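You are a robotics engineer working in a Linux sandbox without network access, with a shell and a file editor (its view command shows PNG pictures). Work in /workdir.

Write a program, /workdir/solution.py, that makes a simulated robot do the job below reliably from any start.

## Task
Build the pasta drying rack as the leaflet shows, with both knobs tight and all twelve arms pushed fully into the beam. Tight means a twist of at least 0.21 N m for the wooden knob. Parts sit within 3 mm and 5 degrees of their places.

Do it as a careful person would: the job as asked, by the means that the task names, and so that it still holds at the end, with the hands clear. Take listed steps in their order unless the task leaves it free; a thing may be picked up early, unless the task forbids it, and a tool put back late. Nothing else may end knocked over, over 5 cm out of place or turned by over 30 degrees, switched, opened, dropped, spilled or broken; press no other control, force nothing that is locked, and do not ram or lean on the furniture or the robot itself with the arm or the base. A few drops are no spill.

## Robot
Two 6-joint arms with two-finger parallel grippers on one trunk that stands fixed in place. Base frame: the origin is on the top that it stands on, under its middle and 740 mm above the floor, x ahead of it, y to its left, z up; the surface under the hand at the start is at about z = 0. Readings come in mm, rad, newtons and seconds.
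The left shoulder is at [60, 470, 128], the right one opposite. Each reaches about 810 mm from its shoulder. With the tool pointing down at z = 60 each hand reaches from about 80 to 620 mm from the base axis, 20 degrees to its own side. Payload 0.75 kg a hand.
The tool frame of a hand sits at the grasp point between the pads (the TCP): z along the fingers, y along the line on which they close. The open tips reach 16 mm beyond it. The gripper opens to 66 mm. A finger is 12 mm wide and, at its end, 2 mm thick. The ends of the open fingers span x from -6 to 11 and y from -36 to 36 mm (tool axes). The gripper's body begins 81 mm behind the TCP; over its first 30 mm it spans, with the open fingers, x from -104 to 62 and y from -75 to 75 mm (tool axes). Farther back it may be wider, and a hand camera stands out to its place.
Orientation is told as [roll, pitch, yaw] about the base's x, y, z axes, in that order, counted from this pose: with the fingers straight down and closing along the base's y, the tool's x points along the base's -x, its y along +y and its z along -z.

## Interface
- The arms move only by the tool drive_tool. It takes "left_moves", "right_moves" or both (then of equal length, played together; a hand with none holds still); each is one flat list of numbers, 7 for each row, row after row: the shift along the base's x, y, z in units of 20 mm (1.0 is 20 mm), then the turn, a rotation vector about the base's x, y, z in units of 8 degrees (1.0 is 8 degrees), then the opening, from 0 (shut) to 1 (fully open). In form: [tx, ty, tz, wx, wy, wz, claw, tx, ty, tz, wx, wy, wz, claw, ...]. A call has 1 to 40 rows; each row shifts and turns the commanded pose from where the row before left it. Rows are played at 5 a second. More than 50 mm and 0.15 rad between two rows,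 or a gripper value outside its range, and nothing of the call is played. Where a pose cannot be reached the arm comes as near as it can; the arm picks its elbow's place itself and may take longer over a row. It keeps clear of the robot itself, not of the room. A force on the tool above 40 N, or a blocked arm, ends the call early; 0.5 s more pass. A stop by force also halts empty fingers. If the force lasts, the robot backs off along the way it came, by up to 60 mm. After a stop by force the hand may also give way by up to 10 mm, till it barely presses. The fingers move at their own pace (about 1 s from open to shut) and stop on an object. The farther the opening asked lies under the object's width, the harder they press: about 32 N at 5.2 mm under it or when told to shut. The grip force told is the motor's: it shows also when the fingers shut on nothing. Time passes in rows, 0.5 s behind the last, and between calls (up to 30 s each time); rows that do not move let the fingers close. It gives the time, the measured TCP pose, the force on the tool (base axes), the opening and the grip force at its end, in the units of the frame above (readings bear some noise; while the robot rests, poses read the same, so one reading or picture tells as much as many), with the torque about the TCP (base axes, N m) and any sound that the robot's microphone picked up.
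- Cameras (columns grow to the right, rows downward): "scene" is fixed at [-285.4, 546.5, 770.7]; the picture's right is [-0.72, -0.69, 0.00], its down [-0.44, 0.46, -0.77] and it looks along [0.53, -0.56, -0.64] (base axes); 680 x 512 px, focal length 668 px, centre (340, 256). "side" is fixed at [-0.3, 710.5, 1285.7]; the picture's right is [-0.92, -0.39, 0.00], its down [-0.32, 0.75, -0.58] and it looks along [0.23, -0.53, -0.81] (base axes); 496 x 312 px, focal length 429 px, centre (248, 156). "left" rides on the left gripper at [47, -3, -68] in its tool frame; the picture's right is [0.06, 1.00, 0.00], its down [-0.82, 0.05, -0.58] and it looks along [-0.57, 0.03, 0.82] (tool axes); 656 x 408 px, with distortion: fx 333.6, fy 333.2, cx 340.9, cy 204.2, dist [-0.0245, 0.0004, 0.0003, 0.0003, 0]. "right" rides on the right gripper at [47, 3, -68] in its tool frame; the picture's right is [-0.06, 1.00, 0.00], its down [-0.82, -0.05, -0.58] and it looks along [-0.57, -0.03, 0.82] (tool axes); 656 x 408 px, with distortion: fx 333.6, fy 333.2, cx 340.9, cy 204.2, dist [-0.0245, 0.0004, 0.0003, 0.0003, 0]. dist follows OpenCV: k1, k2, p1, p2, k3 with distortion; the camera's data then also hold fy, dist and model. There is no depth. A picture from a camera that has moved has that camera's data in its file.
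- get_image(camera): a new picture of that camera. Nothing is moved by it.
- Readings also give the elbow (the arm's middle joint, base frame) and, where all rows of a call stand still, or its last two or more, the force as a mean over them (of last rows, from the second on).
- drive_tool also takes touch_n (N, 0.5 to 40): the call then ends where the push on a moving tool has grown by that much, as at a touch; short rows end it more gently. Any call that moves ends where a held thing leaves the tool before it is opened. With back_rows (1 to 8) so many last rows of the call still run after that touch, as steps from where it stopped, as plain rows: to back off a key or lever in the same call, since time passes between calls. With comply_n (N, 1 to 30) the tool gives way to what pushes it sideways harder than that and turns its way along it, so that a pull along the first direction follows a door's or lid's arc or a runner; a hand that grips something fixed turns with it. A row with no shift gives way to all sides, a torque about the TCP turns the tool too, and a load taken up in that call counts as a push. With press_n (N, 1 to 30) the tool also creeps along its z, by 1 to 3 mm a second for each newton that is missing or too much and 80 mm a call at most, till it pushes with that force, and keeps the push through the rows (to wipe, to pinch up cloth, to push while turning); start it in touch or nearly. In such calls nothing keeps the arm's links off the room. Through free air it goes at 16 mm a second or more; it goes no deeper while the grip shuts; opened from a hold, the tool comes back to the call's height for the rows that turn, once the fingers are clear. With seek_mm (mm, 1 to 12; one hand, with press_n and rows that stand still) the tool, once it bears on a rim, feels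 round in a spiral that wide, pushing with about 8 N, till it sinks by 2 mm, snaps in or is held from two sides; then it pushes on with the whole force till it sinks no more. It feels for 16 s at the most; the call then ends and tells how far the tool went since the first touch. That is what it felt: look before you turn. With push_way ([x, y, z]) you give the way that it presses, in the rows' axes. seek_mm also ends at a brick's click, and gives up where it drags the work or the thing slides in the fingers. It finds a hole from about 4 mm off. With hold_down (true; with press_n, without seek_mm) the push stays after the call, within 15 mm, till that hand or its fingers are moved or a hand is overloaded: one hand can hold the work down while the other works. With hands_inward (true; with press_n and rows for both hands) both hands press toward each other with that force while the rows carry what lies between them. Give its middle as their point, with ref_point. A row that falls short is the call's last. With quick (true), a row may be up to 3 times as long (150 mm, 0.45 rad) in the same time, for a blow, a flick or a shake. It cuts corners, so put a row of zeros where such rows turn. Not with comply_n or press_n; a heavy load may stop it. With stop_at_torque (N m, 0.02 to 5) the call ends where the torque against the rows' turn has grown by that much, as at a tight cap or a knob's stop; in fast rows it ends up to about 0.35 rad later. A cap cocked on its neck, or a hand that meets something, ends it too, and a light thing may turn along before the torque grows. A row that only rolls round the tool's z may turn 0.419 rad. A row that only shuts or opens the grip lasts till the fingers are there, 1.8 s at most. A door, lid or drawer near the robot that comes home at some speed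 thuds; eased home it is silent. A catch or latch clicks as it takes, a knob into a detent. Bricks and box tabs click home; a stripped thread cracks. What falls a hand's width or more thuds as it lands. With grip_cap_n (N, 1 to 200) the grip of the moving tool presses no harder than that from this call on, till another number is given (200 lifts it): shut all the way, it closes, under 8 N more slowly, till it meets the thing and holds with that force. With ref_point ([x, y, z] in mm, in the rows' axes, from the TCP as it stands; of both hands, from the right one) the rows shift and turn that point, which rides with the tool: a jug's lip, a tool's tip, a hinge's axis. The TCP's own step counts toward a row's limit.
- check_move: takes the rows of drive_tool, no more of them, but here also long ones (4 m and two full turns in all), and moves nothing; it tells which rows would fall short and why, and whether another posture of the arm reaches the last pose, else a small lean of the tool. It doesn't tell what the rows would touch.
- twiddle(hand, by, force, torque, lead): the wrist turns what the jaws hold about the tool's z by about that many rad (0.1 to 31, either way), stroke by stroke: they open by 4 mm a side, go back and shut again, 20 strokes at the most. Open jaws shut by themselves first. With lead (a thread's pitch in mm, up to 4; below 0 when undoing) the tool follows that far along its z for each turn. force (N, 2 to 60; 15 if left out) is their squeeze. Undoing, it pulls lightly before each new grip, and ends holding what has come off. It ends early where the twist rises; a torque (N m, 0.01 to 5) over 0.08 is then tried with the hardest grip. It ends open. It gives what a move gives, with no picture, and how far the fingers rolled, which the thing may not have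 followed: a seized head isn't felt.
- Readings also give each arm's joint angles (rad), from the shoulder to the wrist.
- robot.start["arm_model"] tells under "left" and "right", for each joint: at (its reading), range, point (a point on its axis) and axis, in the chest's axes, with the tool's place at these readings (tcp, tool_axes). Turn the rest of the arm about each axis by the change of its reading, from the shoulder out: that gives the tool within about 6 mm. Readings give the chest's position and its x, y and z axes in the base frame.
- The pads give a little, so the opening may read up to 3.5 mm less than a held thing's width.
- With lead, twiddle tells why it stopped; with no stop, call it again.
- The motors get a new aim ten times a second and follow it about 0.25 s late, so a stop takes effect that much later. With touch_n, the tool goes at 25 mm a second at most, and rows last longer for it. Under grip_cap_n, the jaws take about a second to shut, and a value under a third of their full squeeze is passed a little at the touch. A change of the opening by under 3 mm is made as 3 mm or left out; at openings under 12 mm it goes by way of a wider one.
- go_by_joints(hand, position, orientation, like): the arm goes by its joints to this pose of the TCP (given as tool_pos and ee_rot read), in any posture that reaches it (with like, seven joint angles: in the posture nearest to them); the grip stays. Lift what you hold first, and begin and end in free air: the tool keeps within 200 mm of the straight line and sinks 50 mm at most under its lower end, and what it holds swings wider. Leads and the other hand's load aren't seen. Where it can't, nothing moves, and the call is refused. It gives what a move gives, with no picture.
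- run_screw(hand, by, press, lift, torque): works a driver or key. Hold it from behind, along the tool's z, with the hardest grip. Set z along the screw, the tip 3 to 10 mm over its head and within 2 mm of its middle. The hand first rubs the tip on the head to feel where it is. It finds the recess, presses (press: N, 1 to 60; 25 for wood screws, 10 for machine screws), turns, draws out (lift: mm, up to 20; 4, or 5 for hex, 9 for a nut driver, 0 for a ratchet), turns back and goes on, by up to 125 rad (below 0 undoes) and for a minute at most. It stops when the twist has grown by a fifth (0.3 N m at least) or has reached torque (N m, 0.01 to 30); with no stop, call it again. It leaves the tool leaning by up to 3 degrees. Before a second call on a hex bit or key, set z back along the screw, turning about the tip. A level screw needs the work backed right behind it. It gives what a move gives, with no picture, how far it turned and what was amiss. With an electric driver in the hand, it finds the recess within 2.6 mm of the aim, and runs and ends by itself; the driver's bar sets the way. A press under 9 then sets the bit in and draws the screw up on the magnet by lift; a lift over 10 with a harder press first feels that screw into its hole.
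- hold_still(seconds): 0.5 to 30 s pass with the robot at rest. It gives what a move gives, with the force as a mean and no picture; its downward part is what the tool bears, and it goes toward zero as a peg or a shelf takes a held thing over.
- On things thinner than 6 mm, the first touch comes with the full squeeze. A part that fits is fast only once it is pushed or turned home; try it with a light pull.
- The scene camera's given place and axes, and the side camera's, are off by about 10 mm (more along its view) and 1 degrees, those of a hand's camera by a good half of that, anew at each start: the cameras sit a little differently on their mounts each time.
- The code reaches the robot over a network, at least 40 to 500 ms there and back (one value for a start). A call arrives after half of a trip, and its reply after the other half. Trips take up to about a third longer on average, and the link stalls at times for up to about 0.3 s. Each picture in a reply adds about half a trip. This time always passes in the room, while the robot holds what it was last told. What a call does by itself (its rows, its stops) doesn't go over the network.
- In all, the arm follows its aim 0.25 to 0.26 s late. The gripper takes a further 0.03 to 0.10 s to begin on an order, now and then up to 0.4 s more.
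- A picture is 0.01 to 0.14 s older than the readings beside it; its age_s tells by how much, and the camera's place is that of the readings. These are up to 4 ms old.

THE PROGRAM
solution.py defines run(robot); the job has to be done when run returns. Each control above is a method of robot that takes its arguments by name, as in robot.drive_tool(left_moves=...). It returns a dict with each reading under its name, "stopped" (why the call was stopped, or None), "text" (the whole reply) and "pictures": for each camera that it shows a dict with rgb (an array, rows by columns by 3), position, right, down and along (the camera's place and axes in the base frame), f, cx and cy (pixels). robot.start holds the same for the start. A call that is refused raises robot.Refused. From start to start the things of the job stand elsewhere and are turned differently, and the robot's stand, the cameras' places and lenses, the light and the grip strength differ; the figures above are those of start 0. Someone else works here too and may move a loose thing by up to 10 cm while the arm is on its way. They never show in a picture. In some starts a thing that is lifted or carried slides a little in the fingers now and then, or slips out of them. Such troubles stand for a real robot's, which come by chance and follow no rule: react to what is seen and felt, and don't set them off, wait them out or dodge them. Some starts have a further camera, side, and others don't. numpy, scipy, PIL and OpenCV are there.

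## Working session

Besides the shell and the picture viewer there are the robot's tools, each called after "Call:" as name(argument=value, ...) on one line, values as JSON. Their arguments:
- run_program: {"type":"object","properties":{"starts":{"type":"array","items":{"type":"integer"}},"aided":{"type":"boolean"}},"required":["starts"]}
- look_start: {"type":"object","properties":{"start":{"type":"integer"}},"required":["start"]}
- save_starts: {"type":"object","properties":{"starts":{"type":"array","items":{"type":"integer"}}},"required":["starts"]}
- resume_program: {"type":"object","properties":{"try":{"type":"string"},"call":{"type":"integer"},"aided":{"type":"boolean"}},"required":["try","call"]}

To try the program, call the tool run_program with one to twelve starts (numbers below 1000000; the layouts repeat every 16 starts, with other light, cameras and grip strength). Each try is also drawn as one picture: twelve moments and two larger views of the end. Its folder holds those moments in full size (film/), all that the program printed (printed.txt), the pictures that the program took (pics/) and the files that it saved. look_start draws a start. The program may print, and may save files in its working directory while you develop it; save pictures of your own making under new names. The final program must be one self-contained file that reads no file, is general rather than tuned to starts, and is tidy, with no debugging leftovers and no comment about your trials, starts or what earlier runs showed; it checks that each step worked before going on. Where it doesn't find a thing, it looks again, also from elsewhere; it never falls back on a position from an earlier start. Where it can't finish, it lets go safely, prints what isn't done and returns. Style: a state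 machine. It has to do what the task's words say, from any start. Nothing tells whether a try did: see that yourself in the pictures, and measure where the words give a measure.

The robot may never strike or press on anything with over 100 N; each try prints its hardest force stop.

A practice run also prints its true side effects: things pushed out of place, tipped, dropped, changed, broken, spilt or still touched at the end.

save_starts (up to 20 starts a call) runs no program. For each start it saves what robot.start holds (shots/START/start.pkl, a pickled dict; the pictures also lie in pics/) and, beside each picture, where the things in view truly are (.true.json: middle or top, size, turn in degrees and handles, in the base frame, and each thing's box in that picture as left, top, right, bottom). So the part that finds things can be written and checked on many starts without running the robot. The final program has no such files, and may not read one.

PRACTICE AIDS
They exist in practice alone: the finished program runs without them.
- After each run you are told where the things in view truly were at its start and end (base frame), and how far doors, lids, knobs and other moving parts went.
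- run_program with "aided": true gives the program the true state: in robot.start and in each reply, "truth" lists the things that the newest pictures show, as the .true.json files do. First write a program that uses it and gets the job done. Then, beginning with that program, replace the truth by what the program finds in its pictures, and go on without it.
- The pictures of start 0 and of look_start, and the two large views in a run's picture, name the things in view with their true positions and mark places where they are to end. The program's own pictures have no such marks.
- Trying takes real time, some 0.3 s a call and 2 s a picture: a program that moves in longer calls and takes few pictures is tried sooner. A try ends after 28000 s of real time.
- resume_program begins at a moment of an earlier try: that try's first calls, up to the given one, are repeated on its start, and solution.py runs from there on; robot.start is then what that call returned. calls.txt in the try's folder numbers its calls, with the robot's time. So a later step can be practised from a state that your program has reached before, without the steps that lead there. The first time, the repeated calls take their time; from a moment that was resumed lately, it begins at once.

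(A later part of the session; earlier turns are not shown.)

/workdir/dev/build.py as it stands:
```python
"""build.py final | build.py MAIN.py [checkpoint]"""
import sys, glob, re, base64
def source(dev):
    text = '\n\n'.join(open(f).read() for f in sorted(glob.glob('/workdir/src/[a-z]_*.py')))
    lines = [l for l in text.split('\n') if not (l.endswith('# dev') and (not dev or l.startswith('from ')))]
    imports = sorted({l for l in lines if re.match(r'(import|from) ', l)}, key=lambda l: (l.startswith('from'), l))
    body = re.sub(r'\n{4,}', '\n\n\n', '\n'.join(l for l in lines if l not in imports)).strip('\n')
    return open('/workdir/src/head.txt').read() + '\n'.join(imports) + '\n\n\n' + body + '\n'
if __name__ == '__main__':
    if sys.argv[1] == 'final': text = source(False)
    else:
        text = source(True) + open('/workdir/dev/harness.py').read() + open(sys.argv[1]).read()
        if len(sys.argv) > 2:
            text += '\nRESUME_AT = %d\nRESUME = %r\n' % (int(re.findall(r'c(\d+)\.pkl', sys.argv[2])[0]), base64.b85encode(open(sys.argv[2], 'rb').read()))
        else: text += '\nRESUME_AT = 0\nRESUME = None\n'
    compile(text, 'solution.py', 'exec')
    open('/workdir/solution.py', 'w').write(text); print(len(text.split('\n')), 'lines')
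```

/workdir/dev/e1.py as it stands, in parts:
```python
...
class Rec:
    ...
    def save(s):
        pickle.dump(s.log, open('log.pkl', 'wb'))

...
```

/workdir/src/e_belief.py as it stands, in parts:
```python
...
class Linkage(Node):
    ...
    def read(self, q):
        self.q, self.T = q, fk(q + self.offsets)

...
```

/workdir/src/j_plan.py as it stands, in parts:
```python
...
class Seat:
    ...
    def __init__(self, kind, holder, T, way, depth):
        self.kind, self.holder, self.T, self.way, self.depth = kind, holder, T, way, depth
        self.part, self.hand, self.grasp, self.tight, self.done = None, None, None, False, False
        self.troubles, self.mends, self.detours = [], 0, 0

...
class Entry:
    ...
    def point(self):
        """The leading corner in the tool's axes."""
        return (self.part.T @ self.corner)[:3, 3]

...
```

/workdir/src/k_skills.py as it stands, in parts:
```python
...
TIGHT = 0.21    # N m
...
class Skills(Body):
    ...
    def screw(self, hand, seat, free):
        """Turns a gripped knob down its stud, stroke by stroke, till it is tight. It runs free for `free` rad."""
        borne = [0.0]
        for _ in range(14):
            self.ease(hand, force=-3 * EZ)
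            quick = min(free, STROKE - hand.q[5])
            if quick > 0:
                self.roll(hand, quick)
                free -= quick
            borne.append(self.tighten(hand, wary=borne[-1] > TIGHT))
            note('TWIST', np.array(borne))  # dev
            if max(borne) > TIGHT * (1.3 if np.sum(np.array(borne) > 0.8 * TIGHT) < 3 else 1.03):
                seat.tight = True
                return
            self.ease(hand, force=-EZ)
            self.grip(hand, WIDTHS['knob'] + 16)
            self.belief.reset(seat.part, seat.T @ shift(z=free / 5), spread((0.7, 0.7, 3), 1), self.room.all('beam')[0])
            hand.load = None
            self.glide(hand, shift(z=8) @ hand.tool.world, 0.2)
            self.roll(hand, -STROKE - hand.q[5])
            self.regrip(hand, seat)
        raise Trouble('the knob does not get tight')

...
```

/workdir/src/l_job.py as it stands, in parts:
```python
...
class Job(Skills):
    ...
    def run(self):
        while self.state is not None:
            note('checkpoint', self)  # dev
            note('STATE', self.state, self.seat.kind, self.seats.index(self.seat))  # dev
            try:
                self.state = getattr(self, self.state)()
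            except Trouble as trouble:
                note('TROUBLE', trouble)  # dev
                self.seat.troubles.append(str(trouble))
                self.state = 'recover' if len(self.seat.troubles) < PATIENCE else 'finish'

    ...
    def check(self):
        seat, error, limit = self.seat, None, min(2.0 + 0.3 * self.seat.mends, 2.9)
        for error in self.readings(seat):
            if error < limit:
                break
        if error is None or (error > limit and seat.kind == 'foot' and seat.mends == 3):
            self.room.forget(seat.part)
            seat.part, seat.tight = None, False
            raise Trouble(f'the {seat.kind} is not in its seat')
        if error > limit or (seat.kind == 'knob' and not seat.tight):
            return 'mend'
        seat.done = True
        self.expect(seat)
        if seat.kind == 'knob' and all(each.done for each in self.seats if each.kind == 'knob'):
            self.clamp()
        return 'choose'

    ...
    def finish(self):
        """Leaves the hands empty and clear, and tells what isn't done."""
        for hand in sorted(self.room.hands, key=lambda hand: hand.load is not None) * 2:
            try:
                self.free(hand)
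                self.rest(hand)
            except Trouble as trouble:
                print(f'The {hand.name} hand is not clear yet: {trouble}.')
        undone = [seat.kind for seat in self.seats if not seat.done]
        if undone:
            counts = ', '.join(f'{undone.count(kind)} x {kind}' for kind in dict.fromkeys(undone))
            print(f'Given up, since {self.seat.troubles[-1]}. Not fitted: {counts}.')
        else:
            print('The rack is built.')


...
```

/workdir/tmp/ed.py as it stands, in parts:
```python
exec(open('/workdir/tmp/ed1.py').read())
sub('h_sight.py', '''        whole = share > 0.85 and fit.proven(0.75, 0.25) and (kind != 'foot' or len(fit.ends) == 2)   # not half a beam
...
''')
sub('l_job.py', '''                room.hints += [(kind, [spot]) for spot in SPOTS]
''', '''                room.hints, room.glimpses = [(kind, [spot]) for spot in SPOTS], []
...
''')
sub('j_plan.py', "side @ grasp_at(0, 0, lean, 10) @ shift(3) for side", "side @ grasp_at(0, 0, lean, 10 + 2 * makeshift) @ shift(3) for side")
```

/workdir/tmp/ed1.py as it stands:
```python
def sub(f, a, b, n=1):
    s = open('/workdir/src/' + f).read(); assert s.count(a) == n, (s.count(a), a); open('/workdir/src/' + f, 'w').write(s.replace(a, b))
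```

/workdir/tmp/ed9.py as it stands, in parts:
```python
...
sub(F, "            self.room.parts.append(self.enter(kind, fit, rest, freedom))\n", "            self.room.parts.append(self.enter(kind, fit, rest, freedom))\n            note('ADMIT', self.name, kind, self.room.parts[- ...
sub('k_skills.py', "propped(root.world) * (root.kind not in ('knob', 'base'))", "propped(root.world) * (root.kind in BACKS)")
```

Call:
run_program(starts=[104,105,106,107,108,109,110,111,112,113,114,115])

```text
start 104: the program ran to its end; ended at 2097 s after 1136 calls; force stops 0; side effects: none; picture: runs/058_start104/film.png
truly, at the start (base frame, mm): rack base middle [202.0, -143.0, 15.0], turned -98.0 degrees; cross foot middle [399.0, -144.0, 15.0], turned -109.0 degrees; rack post middle [329.0, -2.0, 15.0], turned -90.0 degrees; cross foot middle [381.0, -386.0, 15.0], turned -22.0 degrees; rack post middle [315.0, -271.0, 15.0], turned -89.0 degrees; rack beam middle [287.0, 68.0, 13.0], turned 97.0 degrees; drying arm middle [169.0, 235.0, 19.0], turned -85.0 degrees; drying arm middle [209.0, 238.0, 19.0], turned -85.0 degrees; drying arm middle [249.0, 241.0, 19.0], turned -85.0 degrees; drying arm middle [288.0, 245.0, 19.0], turned -85.0 degrees; drying arm middle [328.0, 248.0, 19.0], turned -85.0 degrees; drying arm middle [368.0, 252.0, 19.0], turned -85.0 degrees; drying arm middle [202.0, -530.0, 19.0], turned -94.0 degrees; drying arm middle [242.0, -533.0, 19.0], turned -94.0 degrees; drying arm middle [282.0, -535.0, 19.0], turned -94.0 degrees; drying arm middle [322.0, -538.0, 19.0], turned -94.0 degrees
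truly, at the end (base frame, mm): rack base middle [228.0, -89.0, 15.0], turned -87.0 degrees; cross foot middle [124.0, -95.0, 15.0], turned -87.0 degrees; rack post middle [274.0, -87.0, 139.0], turned -177.0 degrees; cross foot middle [334.0, -83.0, 15.0], turned 93.0 degrees; rack post middle [183.0, -92.0, 139.0], turned -87.0 degrees; rack beam middle [228.0, -90.0, 243.0], turned 94.0 degrees; drying arm middle [338.0, -6.0, 239.0], turned -86.0 degrees; drying arm middle [292.0, -8.0, 239.0], turned -86.0 degrees; drying arm middle [246.0, -11.0, 239.0], turned -86.0 degrees; drying arm middle [200.0, -14.0, 239.0], turned -87.0 degrees; drying arm middle [155.0, -17.0, 239.0], turned -86.0 degrees; drying arm middle [109.0, -20.0, 239.0], turned -86.0 degrees; drying arm middle [347.0, -160.0, 239.0], turned 93.0 degrees; drying arm middle [302.0, -163.0, 239.0], turned 94.0 degrees; drying arm middle [256.0, -165.0, 239.0], turned 94.0 degrees; drying arm middle [210.0, -168.0, 239.0], turned 94.0 degrees
The rack is built.

start 105: the program ran to its end; ended at 2062 s after 1126 calls; force stops 0; side effects: none; picture: runs/058_start105/film.png
truly, at the start (base frame, mm): rack base middle [375.0, -184.0, 15.0], turned -85.0 degrees; cross foot middle [346.0, 25.0, 15.0], turned -4.0 degrees; rack post middle [362.0, -63.0, 15.0], turned -84.0 degrees; cross foot middle [291.0, -345.0, 15.0], turned 177.0 degrees; rack post middle [341.0, -280.0, 15.0], turned -85.0 degrees; rack beam middle [149.0, 96.0, 13.0], turned -164.0 degrees; drying arm middle [312.0, 236.0, 19.0], turned -85.0 degrees; drying arm middle [352.0, 240.0, 19.0], turned -85.0 degrees; drying arm middle [392.0, 243.0, 19.0], turned -85.0 degrees; drying arm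 middle [432.0, 246.0, 19.0], turned -85.0 degrees; drying arm middle [472.0, 250.0, 19.0], turned -85.0 degrees; drying arm middle [512.0, 253.0, 19.0], turned -85.0 degrees; drying arm middle [284.0, -479.0, 19.0], turned -119.0 degrees; drying arm middle [319.0, -499.0, 19.0], turned -119.0 degrees; drying arm middle [354.0, -518.0, 19.0], turned -119.0 degrees; drying arm middle [390.0, -537.0, 19.0], turned -119.0 degrees
truly, at the end (base frame, mm): rack base middle [237.0, -86.0, 15.0], turned -86.0 degrees; cross foot middle [133.0, -94.0, 15.0], turned -86.0 degrees; rack post middle [191.0, -89.0, 139.0], turned 4.0 degrees; cross foot middle [342.0, -78.0, 15.0], turned 94.0 degrees; rack post middle [283.0, -82.0, 139.0], turned 4.0 degrees; rack beam middle [238.0, -86.0, 243.0], turned 95.0 degrees; drying arm middle [252.0, -7.0, 239.0], turned -84.0 degrees; drying arm middle [208.0, -11.0, 239.0], turned -85.0 degrees; drying arm middle [162.0, -16.0, 239.0], turned -85.0 degrees; drying arm middle [116.0, -20.0, 239.0], turned -85.0 degrees; drying arm middle [298.0, -3.0, 239.0], turned 96.0 degrees; drying arm middle [349.0, 2.0, 239.0], turned -88.0 degrees; drying arm middle [359.0, -152.0, 239.0], turned 95.0 degrees; drying arm middle [314.0, -156.0, 239.0], turned 96.0 degrees; drying arm middle [223.0, -165.0, 239.0], turned 96.0 degrees; drying arm middle [267.0, -161.0, 239.0], turned 95.0 degrees
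The rack is built.

start 106: the program ran to its end; ended at 1892 s after 1119 calls; force stops 0; side effects: none; picture: runs/058_start106/film.png
truly, at the start (base frame, mm): rack base middle [388.0, -146.0, 15.0], turned -83.0 degrees; cross foot middle [149.0, -191.0, 15.0], turned -101.0 degrees; rack post middle [379.0, -52.0, 15.0], turned -90.0 degrees; cross foot middle [333.0, -446.0, 15.0], turned 8.0 degrees; rack post middle [376.0, -314.0, 15.0], turned -87.0 degrees; rack beam middle [263.0, 27.0, 13.0], turned -97.0 degrees; drying arm middle [362.0, 179.0, 19.0], turned -73.0 degrees; drying arm middle [400.0, 190.0, 19.0], turned -73.0 degrees; drying arm middle [439.0, 202.0, 19.0], turned -73.0 degrees; drying arm middle [477.0, 214.0, 19.0], turned -73.0 degrees; drying arm middle [515.0, 225.0, 19.0], turned -73.0 degrees; drying arm middle [553.0, 237.0, 19.0], turned -73.0 degrees; drying arm middle [196.0, -568.0, 19.0], turned -94.0 degrees; drying arm middle [236.0, -570.0, 19.0], turned -94.0 degrees; drying arm middle [276.0, -573.0, 19.0], turned -94.0 degrees; drying arm middle [316.0, -576.0, 19.0], turned -94.0 degrees
truly, at the end (base frame, mm): rack base middle [230.0, -89.0, 15.0], turned -85.0 degrees; cross foot middle [335.0, -79.0, 15.0], turned 95.0 degrees; rack post middle [276.0, -85.0, 139.0], turned 5.0 degrees; cross foot middle [126.0, -99.0, 15.0], turned 95.0 degrees; rack post middle [185.0, -93.0, 139.0], turned -85.0 degrees; rack beam middle [231.0, -89.0, 243.0], turned -85.0 degrees; drying arm middle [294.0, -6.0, 239.0], turned -86.0 degrees; drying arm middle [248.0, -10.0, 239.0], turned -86.0 degrees; drying arm middle [202.0, -13.0, 239.0], turned -86.0 degrees; drying arm middle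 [156.0, -17.0, 239.0], turned -86.0 degrees; drying arm middle [110.0, -20.0, 239.0], turned -85.0 degrees; drying arm middle [338.0, -3.0, 239.0], turned -85.0 degrees; drying arm middle [353.0, -156.0, 240.0], turned 95.0 degrees; drying arm middle [306.0, -160.0, 239.0], turned 94.0 degrees; drying arm middle [261.0, -164.0, 239.0], turned 95.0 degrees; drying arm middle [215.0, -167.0, 239.0], turned 95.0 degrees
The rack is built.

start 107: the program ran to its end; ended at 2015 s after 1219 calls; force stops 0; side effects: none; picture: runs/058_start107/film.png
truly, at the start (base frame, mm): rack base middle [385.0, -155.0, 15.0], turned -99.0 degrees; cross foot middle [404.0, 1.0, 15.0], turned 5.0 degrees; rack post middle [402.0, -58.0, 15.0], turned -89.0 degrees; cross foot middle [378.0, -393.0, 15.0], turned 178.0 degrees; rack post middle [346.0, -297.0, 15.0], turned -94.0 degrees; rack beam middle [374.0, 71.0, 13.0], turned -95.0 degrees; drying arm middle [356.0, 202.0, 19.0], turned -76.0 degrees; drying arm middle [394.0, 211.0, 19.0], turned -76.0 degrees; drying arm middle [433.0, 221.0, 19.0], turned -76.0 degrees; drying arm middle [472.0, 230.0, 19.0], turned -76.0 degrees; drying arm middle [511.0, 240.0, 19.0], turned -76.0 degrees; drying arm middle [550.0, 249.0, 19.0], turned -76.0 degrees; drying arm middle [225.0, -559.0, 19.0], turned -73.0 degrees; drying arm middle [263.0, -547.0, 19.0], turned -73.0 degrees; drying arm middle [302.0, -535.0, 19.0], turned -73.0 degrees; drying arm middle [340.0, -523.0, 19.0], turned -73.0 degrees
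truly, at the end (base frame, mm): rack base middle [233.0, -86.0, 15.0], turned -84.0 degrees; cross foot middle [129.0, -98.0, 15.0], turned -84.0 degrees; rack post middle [188.0, -91.0, 139.0], turned -84.0 degrees; cross foot middle [338.0, -76.0, 15.0], turned -84.0 degrees; rack post middle [279.0, -81.0, 139.0], turned 6.0 degrees; rack beam middle [234.0, -86.0, 243.0], turned 97.0 degrees; drying arm middle [247.0, -7.0, 239.0], turned -83.0 degrees; drying arm middle [202.0, -12.0, 239.0], turned -84.0 degrees; drying arm middle [157.0, -17.0, 239.0], turned -84.0 degrees; drying arm middle [111.0, -24.0, 239.0], turned -83.0 degrees; drying arm middle [293.0, -1.0, 239.0], turned -83.0 degrees; drying arm middle [342.0, 5.0, 239.0], turned -86.0 degrees; drying arm middle [358.0, -149.0, 240.0], turned 98.0 degrees; drying arm middle [311.0, -155.0, 239.0], turned 97.0 degrees; drying arm middle [266.0, -160.0, 239.0], turned 97.0 degrees; drying arm middle [221.0, -166.0, 239.0], turned 97.0 degrees
The rack is built.

start 108: the program ran to its end; ended at 1630 s after 1081 calls; force stops 0; side effects: none; picture: runs/058_start108/film.png
truly, at the start (base frame, mm): rack base middle [303.0, -198.0, 15.0], turned 107.0 degrees; cross foot middle [229.0, 72.0, 15.0], turned 23.0 degrees; rack post middle [341.0, -39.0, 15.0], turned -88.0 degrees; cross foot middle [271.0, -369.0, 15.0], turned 4.0 degrees; rack post middle [379.0, -308.0, 15.0], turned -90.0 degrees; rack beam middle [110.0, 93.0, 13.0], turned -2.0 degrees; drying arm middle [337.0, 228.0, 19.0], turned -100.0 degrees; drying arm middle [376.0, 221.0, 19.0], turned -100.0 degrees; drying arm middle [415.0, 214.0, 19.0], turned -100.0 degrees; drying arm middle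 [455.0, 207.0, 19.0], turned -100.0 degrees; drying arm middle [494.0, 200.0, 19.0], turned -100.0 degrees; drying arm middle [533.0, 192.0, 19.0], turned -100.0 degrees; drying arm middle [413.0, -527.0, 19.0], turned -98.0 degrees; drying arm middle [452.0, -533.0, 19.0], turned -98.0 degrees; drying arm middle [492.0, -539.0, 19.0], turned -98.0 degrees; drying arm middle [531.0, -544.0, 19.0], turned -98.0 degrees
truly, at the end (base frame, mm): rack base middle [235.0, -87.0, 15.0], turned 95.0 degrees; cross foot middle [131.0, -96.0, 15.0], turned -85.0 degrees; rack post middle [190.0, -91.0, 139.0], turned 4.0 degrees; cross foot middle [340.0, -78.0, 15.0], turned -85.0 degrees; rack post middle [281.0, -83.0, 139.0], turned 5.0 degrees; rack beam middle [236.0, -87.0, 243.0], turned -84.0 degrees; drying arm middle [297.0, -4.0, 239.0], turned -85.0 degrees; drying arm middle [205.0, -13.0, 239.0], turned -85.0 degrees; drying arm middle [160.0, -17.0, 239.0], turned -85.0 degrees; drying arm middle [115.0, -22.0, 239.0], turned -85.0 degrees; drying arm middle [251.0, -8.0, 239.0], turned -85.0 degrees; drying arm middle [344.0, 1.0, 239.0], turned -85.0 degrees; drying arm middle [220.0, -167.0, 239.0], turned 95.0 degrees; drying arm middle [132.0, -176.0, 240.0], turned 98.0 degrees; drying arm middle [177.0, -171.0, 239.0], turned 97.0 degrees; drying arm middle [266.0, -162.0, 239.0], turned 96.0 degrees
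The rack is built.

start 109: the program ran to its end; ended at 1865 s after 1165 calls; force stops 0; side effects: none; picture: runs/058_start109/film.png
truly, at the start (base frame, mm): rack base middle [363.0, -169.0, 15.0], turned -87.0 degrees; cross foot middle [297.0, -1.0, 15.0], turned 174.0 degrees; rack post middle [373.0, -64.0, 15.0], turned -92.0 degrees; cross foot middle [353.0, -252.0, 15.0], turned 173.0 degrees; rack post middle [327.0, -332.0, 15.0], turned -100.0 degrees; rack beam middle [122.0, -65.0, 13.0], turned 174.0 degrees; drying arm middle [291.0, 161.0, 19.0], turned -74.0 degrees; drying arm middle [330.0, 171.0, 19.0], turned -74.0 degrees; drying arm middle [368.0, 182.0, 19.0], turned -74.0 degrees; drying arm middle [407.0, 193.0, 19.0], turned -74.0 degrees; drying arm middle [445.0, 204.0, 19.0], turned -74.0 degrees; drying arm middle [484.0, 215.0, 19.0], turned -74.0 degrees; drying arm middle [289.0, -607.0, 19.0], turned -86.0 degrees; drying arm middle [329.0, -604.0, 19.0], turned -86.0 degrees; drying arm middle [369.0, -602.0, 19.0], turned -86.0 degrees; drying arm middle [409.0, -599.0, 19.0], turned -86.0 degrees
truly, at the end (base frame, mm): rack base middle [233.0, -85.0, 15.0], turned -86.0 degrees; cross foot middle [338.0, -77.0, 15.0], turned 94.0 degrees; rack post middle [279.0, -81.0, 139.0], turned 4.0 degrees; cross foot middle [128.0, -93.0, 15.0], turned -86.0 degrees; rack post middle [187.0, -88.0, 139.0], turned -87.0 degrees; rack beam middle [234.0, -85.0, 243.0], turned -85.0 degrees; drying arm middle [343.0, 2.0, 239.0], turned -86.0 degrees; drying arm middle [295.0, -2.0, 239.0], turned -85.0 degrees; drying arm middle [249.0, -6.0, 239.0], turned -85.0 degrees; drying arm middle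 [205.0, -10.0, 239.0], turned -85.0 degrees; drying arm middle [159.0, -14.0, 239.0], turned -85.0 degrees; drying arm middle [113.0, -18.0, 239.0], turned -85.0 degrees; drying arm middle [354.0, -152.0, 239.0], turned 95.0 degrees; drying arm middle [309.0, -156.0, 239.0], turned 95.0 degrees; drying arm middle [263.0, -160.0, 239.0], turned 95.0 degrees; drying arm middle [217.0, -164.0, 239.0], turned 95.0 degrees
The rack is built.

start 110: the program ran to its end; ended at 1609 s after 1040 calls; force stops 0; side effects: none; picture: runs/058_start110/film.png
truly, at the start (base frame, mm): rack base middle [316.0, -107.0, 15.0], turned 100.0 degrees; cross foot middle [282.0, 63.0, 15.0], turned -5.0 degrees; rack post middle [367.0, -6.0, 15.0], turned -91.0 degrees; cross foot middle [331.0, -336.0, 15.0], turned -3.0 degrees; rack post middle [379.0, -258.0, 15.0], turned -90.0 degrees; rack beam middle [301.0, 152.0, 13.0], turned 90.0 degrees; drying arm middle [262.0, 286.0, 19.0], turned -92.0 degrees; drying arm middle [302.0, 284.0, 19.0], turned -92.0 degrees; drying arm middle [342.0, 283.0, 19.0], turned -92.0 degrees; drying arm middle [382.0, 281.0, 19.0], turned -92.0 degrees; drying arm middle [421.0, 279.0, 19.0], turned -92.0 degrees; drying arm middle [461.0, 278.0, 19.0], turned -92.0 degrees; drying arm middle [253.0, -504.0, 19.0], turned -100.0 degrees; drying arm middle [293.0, -511.0, 19.0], turned -100.0 degrees; drying arm middle [332.0, -517.0, 19.0], turned -100.0 degrees; drying arm middle [372.0, -524.0, 19.0], turned -100.0 degrees
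truly, at the end (base frame, mm): rack base middle [234.0, -86.0, 15.0], turned 96.0 degrees; cross foot middle [130.0, -97.0, 15.0], turned -84.0 degrees; rack post middle [188.0, -91.0, 139.0], turned -85.0 degrees; cross foot middle [339.0, -74.0, 15.0], turned -84.0 degrees; rack post middle [280.0, -81.0, 139.0], turned 6.0 degrees; rack beam middle [235.0, -86.0, 243.0], turned -83.0 degrees; drying arm middle [294.0, -1.0, 239.0], turned -83.0 degrees; drying arm middle [249.0, -7.0, 239.0], turned -84.0 degrees; drying arm middle [158.0, -18.0, 239.0], turned -84.0 degrees; drying arm middle [112.0, -23.0, 239.0], turned -84.0 degrees; drying arm middle [203.0, -12.0, 239.0], turned -83.0 degrees; drying arm middle [341.0, 4.0, 239.0], turned 95.0 degrees; drying arm middle [357.0, -149.0, 239.0], turned 96.0 degrees; drying arm middle [312.0, -155.0, 239.0], turned 97.0 degrees; drying arm middle [267.0, -160.0, 239.0], turned 97.0 degrees; drying arm middle [222.0, -165.0, 239.0], turned 97.0 degrees
The rack is built.

start 111: the program ran to its end; ended at 2210 s after 1151 calls; force stops 0; side effects: none; picture: runs/058_start111/film.png
truly, at the start (base frame, mm): rack base middle [368.0, -148.0, 15.0], turned -95.0 degrees; cross foot middle [358.0, 1.0, 15.0], turned -1.0 degrees; rack post middle [383.0, -58.0, 15.0], turned -85.0 degrees; cross foot middle [118.0, -298.0, 15.0], turned 135.0 degrees; rack post middle [381.0, -309.0, 15.0], turned -101.0 degrees; rack beam middle [188.0, 91.0, 13.0], turned -4.0 degrees; drying arm middle [361.0, 142.0, 19.0], turned -62.0 degrees; drying arm middle [396.0, 161.0, 19.0], turned -62.0 degrees; drying arm middle [431.0, 180.0, 19.0], turned -62.0 degrees; drying arm middle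 [467.0, 199.0, 19.0], turned -62.0 degrees; drying arm middle [502.0, 217.0, 19.0], turned -62.0 degrees; drying arm middle [537.0, 236.0, 19.0], turned -62.0 degrees; drying arm middle [229.0, -513.0, 19.0], turned -76.0 degrees; drying arm middle [268.0, -503.0, 19.0], turned -76.0 degrees; drying arm middle [306.0, -493.0, 19.0], turned -76.0 degrees; drying arm middle [345.0, -483.0, 19.0], turned -76.0 degrees
truly, at the end (base frame, mm): rack base middle [232.0, -81.0, 15.0], turned -84.0 degrees; cross foot middle [337.0, -71.0, 15.0], turned 96.0 degrees; rack post middle [187.0, -86.0, 139.0], turned -84.0 degrees; cross foot middle [128.0, -92.0, 15.0], turned 96.0 degrees; rack post middle [278.0, -77.0, 139.0], turned 6.0 degrees; rack beam middle [233.0, -82.0, 243.0], turned 95.0 degrees; drying arm middle [339.0, 5.0, 239.0], turned -84.0 degrees; drying arm middle [293.0, 1.0, 239.0], turned -84.0 degrees; drying arm middle [248.0, -2.0, 239.0], turned -85.0 degrees; drying arm middle [203.0, -7.0, 239.0], turned -85.0 degrees; drying arm middle [157.0, -11.0, 239.0], turned -85.0 degrees; drying arm middle [112.0, -15.0, 239.0], turned -85.0 degrees; drying arm middle [355.0, -148.0, 239.0], turned 96.0 degrees; drying arm middle [309.0, -152.0, 239.0], turned 96.0 degrees; drying arm middle [262.0, -157.0, 239.0], turned 95.0 degrees; drying arm middle [217.0, -161.0, 239.0], turned -84.0 degrees
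The rack is built.

start 112: the program ran to its end; ended at 2180 s after 1154 calls; force stops 0; side effects: none; picture: runs/058_start112/film.png
truly, at the start (base frame, mm): rack base middle [322.0, -143.0, 15.0], turned 87.0 degrees; cross foot middle [303.0, 68.0, 15.0], turned -2.0 degrees; rack post middle [274.0, -33.0, 15.0], turned -79.0 degrees; cross foot middle [272.0, -328.0, 15.0], turned -5.0 degrees; rack post middle [293.0, -223.0, 15.0], turned -88.0 degrees; rack beam middle [328.0, 127.0, 13.0], turned -90.0 degrees; drying arm middle [228.0, 275.0, 19.0], turned -95.0 degrees; drying arm middle [268.0, 272.0, 19.0], turned -95.0 degrees; drying arm middle [307.0, 269.0, 19.0], turned -95.0 degrees; drying arm middle [347.0, 265.0, 19.0], turned -95.0 degrees; drying arm middle [387.0, 262.0, 19.0], turned -95.0 degrees; drying arm middle [427.0, 258.0, 19.0], turned -95.0 degrees; drying arm middle [266.0, -516.0, 19.0], turned -96.0 degrees; drying arm middle [306.0, -520.0, 19.0], turned -96.0 degrees; drying arm middle [346.0, -523.0, 19.0], turned -96.0 degrees; drying arm middle [385.0, -527.0, 19.0], turned -96.0 degrees
truly, at the end (base frame, mm): rack base middle [234.0, -83.0, 15.0], turned 97.0 degrees; cross foot middle [130.0, -95.0, 15.0], turned -83.0 degrees; rack post middle [279.0, -78.0, 139.0], turned 7.0 degrees; cross foot middle [338.0, -71.0, 15.0], turned 97.0 degrees; rack post middle [188.0, -88.0, 139.0], turned -174.0 degrees; rack beam middle [234.0, -84.0, 243.0], turned 97.0 degrees; drying arm middle [339.0, 8.0, 239.0], turned 97.0 degrees; drying arm middle [292.0, 2.0, 239.0], turned 98.0 degrees; drying arm middle [201.0, -10.0, 239.0], turned -83.0 degrees; drying arm middle [157.0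, -16.0, 239.0], turned -84.0 degrees; drying arm middle [111.0, -22.0, 239.0], turned -83.0 degrees; drying arm middle [247.0, -4.0, 239.0], turned 97.0 degrees; drying arm middle [358.0, -146.0, 239.0], turned 98.0 degrees; drying arm middle [312.0, -152.0, 239.0], turned 97.0 degrees; drying arm middle [267.0, -158.0, 239.0], turned 97.0 degrees; drying arm middle [222.0, -163.0, 239.0], turned 97.0 degrees
The rack is built.

start 113: the program ran to its end; ended at 1787 s after 1139 calls; force stops 0; side effects: none; picture: runs/058_start113/film.png
truly, at the start (base frame, mm): rack base middle [335.0, -86.0, 15.0], turned -89.0 degrees; cross foot middle [145.0, -4.0, 15.0], turned -90.0 degrees; rack post middle [326.0, 20.0, 15.0], turned -101.0 degrees; cross foot middle [326.0, -317.0, 15.0], turned -8.0 degrees; rack post middle [301.0, -182.0, 15.0], turned -85.0 degrees; rack beam middle [371.0, 123.0, 13.0], turned -92.0 degrees; drying arm middle [221.0, 281.0, 19.0], turned -93.0 degrees; drying arm middle [261.0, 279.0, 19.0], turned -93.0 degrees; drying arm middle [301.0, 277.0, 19.0], turned -93.0 degrees; drying arm middle [340.0, 275.0, 19.0], turned -93.0 degrees; drying arm middle [380.0, 273.0, 19.0], turned -93.0 degrees; drying arm middle [420.0, 271.0, 19.0], turned -93.0 degrees; drying arm middle [228.0, -506.0, 19.0], turned -95.0 degrees; drying arm middle [267.0, -510.0, 19.0], turned -95.0 degrees; drying arm middle [307.0, -514.0, 19.0], turned -95.0 degrees; drying arm middle [347.0, -518.0, 19.0], turned -95.0 degrees
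truly, at the end (base frame, mm): rack base middle [231.0, -88.0, 15.0], turned -87.0 degrees; cross foot middle [336.0, -82.0, 15.0], turned -86.0 degrees; rack post middle [186.0, -91.0, 139.0], turned -177.0 degrees; cross foot middle [127.0, -94.0, 15.0], turned 94.0 degrees; rack post middle [277.0, -85.0, 139.0], turned 4.0 degrees; rack beam middle [231.0, -89.0, 243.0], turned 93.0 degrees; drying arm middle [343.0, -5.0, 240.0], turned 92.0 degrees; drying arm middle [296.0, -7.0, 239.0], turned 93.0 degrees; drying arm middle [250.0, -10.0, 239.0], turned 93.0 degrees; drying arm middle [204.0, -12.0, 239.0], turned 93.0 degrees; drying arm middle [158.0, -15.0, 239.0], turned 93.0 degrees; drying arm middle [112.0, -18.0, 239.0], turned 93.0 degrees; drying arm middle [352.0, -159.0, 239.0], turned 94.0 degrees; drying arm middle [305.0, -162.0, 239.0], turned 94.0 degrees; drying arm middle [258.0, -164.0, 239.0], turned 93.0 degrees; drying arm middle [214.0, -167.0, 239.0], turned 94.0 degrees
The rack is built.

start 114: the program ran to its end; ended at 1807 s after 1125 calls; force stops 1, the hardest at 46 N; side effects: none; picture: runs/058_start114/film.png
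truly, at the start (base frame, mm): rack base middle [344.0, -158.0, 15.0], turned 100.0 degrees; cross foot middle [104.0, -86.0, 15.0], turned 11.0 degrees; rack post middle [365.0, -57.0, 15.0], turned -90.0 degrees; cross foot middle [420.0, -339.0, 15.0], turned 14.0 degrees; rack post middle [276.0, -260.0, 15.0], turned -93.0 degrees; rack beam middle [382.0, 79.0, 13.0], turned -91.0 degrees; drying arm middle [280.0, 230.0, 19.0], turned -100.0 degrees; drying arm middle [319.0, 223.0, 19.0], turned -100.0 degrees; drying arm middle [359.0, 216.0, 19.0], turned -100.0 degrees; drying arm middle [398.0, 210.0, 19.0], turned -100.0 degrees; drying arm middle [438.0, 203.0, 19.0], turned -100.0 degrees; drying arm middle [477.0, 196.0, 19.0], turned -100.0 degrees; drying arm middle [252.0, -587.0, 19.0], turned -87.0 degrees; drying arm middle [292.0, -585.0, 19.0], turned -87.0 degrees; drying arm middle [332.0, -583.0, 19.0], turned -87.0 degrees; drying arm middle [372.0, -581.0, 19.0], turned -87.0 degrees
truly, at the end (base frame, mm): rack base middle [235.0, -84.0, 15.0], turned 98.0 degrees; cross foot middle [340.0, -70.0, 15.0], turned -82.0 degrees; rack post middle [281.0, -78.0, 139.0], turned 8.0 degrees; cross foot middle [132.0, -98.0, 15.0], turned 98.0 degrees; rack post middle [190.0, -90.0, 139.0], turned -83.0 degrees; rack beam middle [236.0, -85.0, 243.0], turned 98.0 degrees; drying arm middle [340.0, 7.0, 239.0], turned -83.0 degrees; drying arm middle [294.0, 1.0, 239.0], turned -82.0 degrees; drying arm middle [203.0, -11.0, 239.0], turned -83.0 degrees; drying arm middle [111.0, -24.0, 239.0], turned -82.0 degrees; drying arm middle [157.0, -18.0, 239.0], turned -83.0 degrees; drying arm middle [247.0, -5.0, 239.0], turned -82.0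 degrees; drying arm middle [361.0, -145.0, 239.0], turned 98.0 degrees; drying arm middle [315.0, -152.0, 239.0], turned 98.0 degrees; drying arm middle [269.0, -158.0, 239.0], turned 98.0 degrees; drying arm middle [224.0, -164.0, 239.0], turned 98.0 degrees
The rack is built.

start 115: the program ran to its end; ended at 1743 s after 1128 calls; force stops 0; side effects: none; picture: runs/058_start115/film.png
truly, at the start (base frame, mm): rack base middle [288.0, -143.0, 15.0], turned -83.0 degrees; cross foot middle [117.0, 91.0, 15.0], turned 86.0 degrees; rack post middle [314.0, 33.0, 15.0], turned -95.0 degrees; cross foot middle [298.0, -363.0, 15.0], turned 3.0 degrees; rack post middle [303.0, -261.0, 15.0], turned -84.0 degrees; rack beam middle [333.0, 116.0, 13.0], turned -93.0 degrees; drying arm middle [297.0, 268.0, 19.0], turned -96.0 degrees; drying arm middle [337.0, 264.0, 19.0], turned -96.0 degrees; drying arm middle [376.0, 259.0, 19.0], turned -96.0 degrees; drying arm middle [416.0, 255.0, 19.0], turned -96.0 degrees; drying arm middle [456.0, 251.0, 19.0], turned -96.0 degrees; drying arm middle [496.0, 246.0, 19.0], turned -96.0 degrees; drying arm middle [294.0, -519.0, 19.0], turned -74.0 degrees; drying arm middle [332.0, -508.0, 19.0], turned -74.0 degrees; drying arm middle [371.0, -496.0, 19.0], turned -74.0 degrees; drying arm middle [409.0, -485.0, 19.0], turned -74.0 degrees
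truly, at the end (base frame, mm): rack base middle [231.0, -87.0, 15.0], turned -83.0 degrees; cross foot middle [127.0, -99.0, 15.0], turned 97.0 degrees; rack post middle [186.0, -92.0, 139.0], turned -174.0 degrees; cross foot middle [336.0, -75.0, 15.0], turned 97.0 degrees; rack post middle [277.0, -82.0, 139.0], turned 6.0 degrees; rack beam middle [232.0, -88.0, 243.0], turned 97.0 degrees; drying arm middle [337.0, 3.0, 239.0], turned -83.0 degrees; drying arm middle [155.0, -19.0, 239.0], turned -83.0 degrees; drying arm middle [108.0, -25.0, 239.0], turned -82.0 degrees; drying arm middle [200.0, -13.0, 239.0], turned 97.0 degrees; drying arm middle [244.0, -8.0, 239.0], turned 98.0 degrees; drying arm middle [291.0, -2.0, 239.0], turned 97.0 degrees; drying arm middle [355.0, -150.0, 239.0], turned 97.0 degrees; drying arm middle [308.0, -156.0, 239.0], turned 96.0 degrees; drying arm middle [264.0, -161.0, 239.0], turned 97.0 degrees; drying arm middle [218.0, -167.0, 239.0], turned 97.0 degrees
The rack is built.
```

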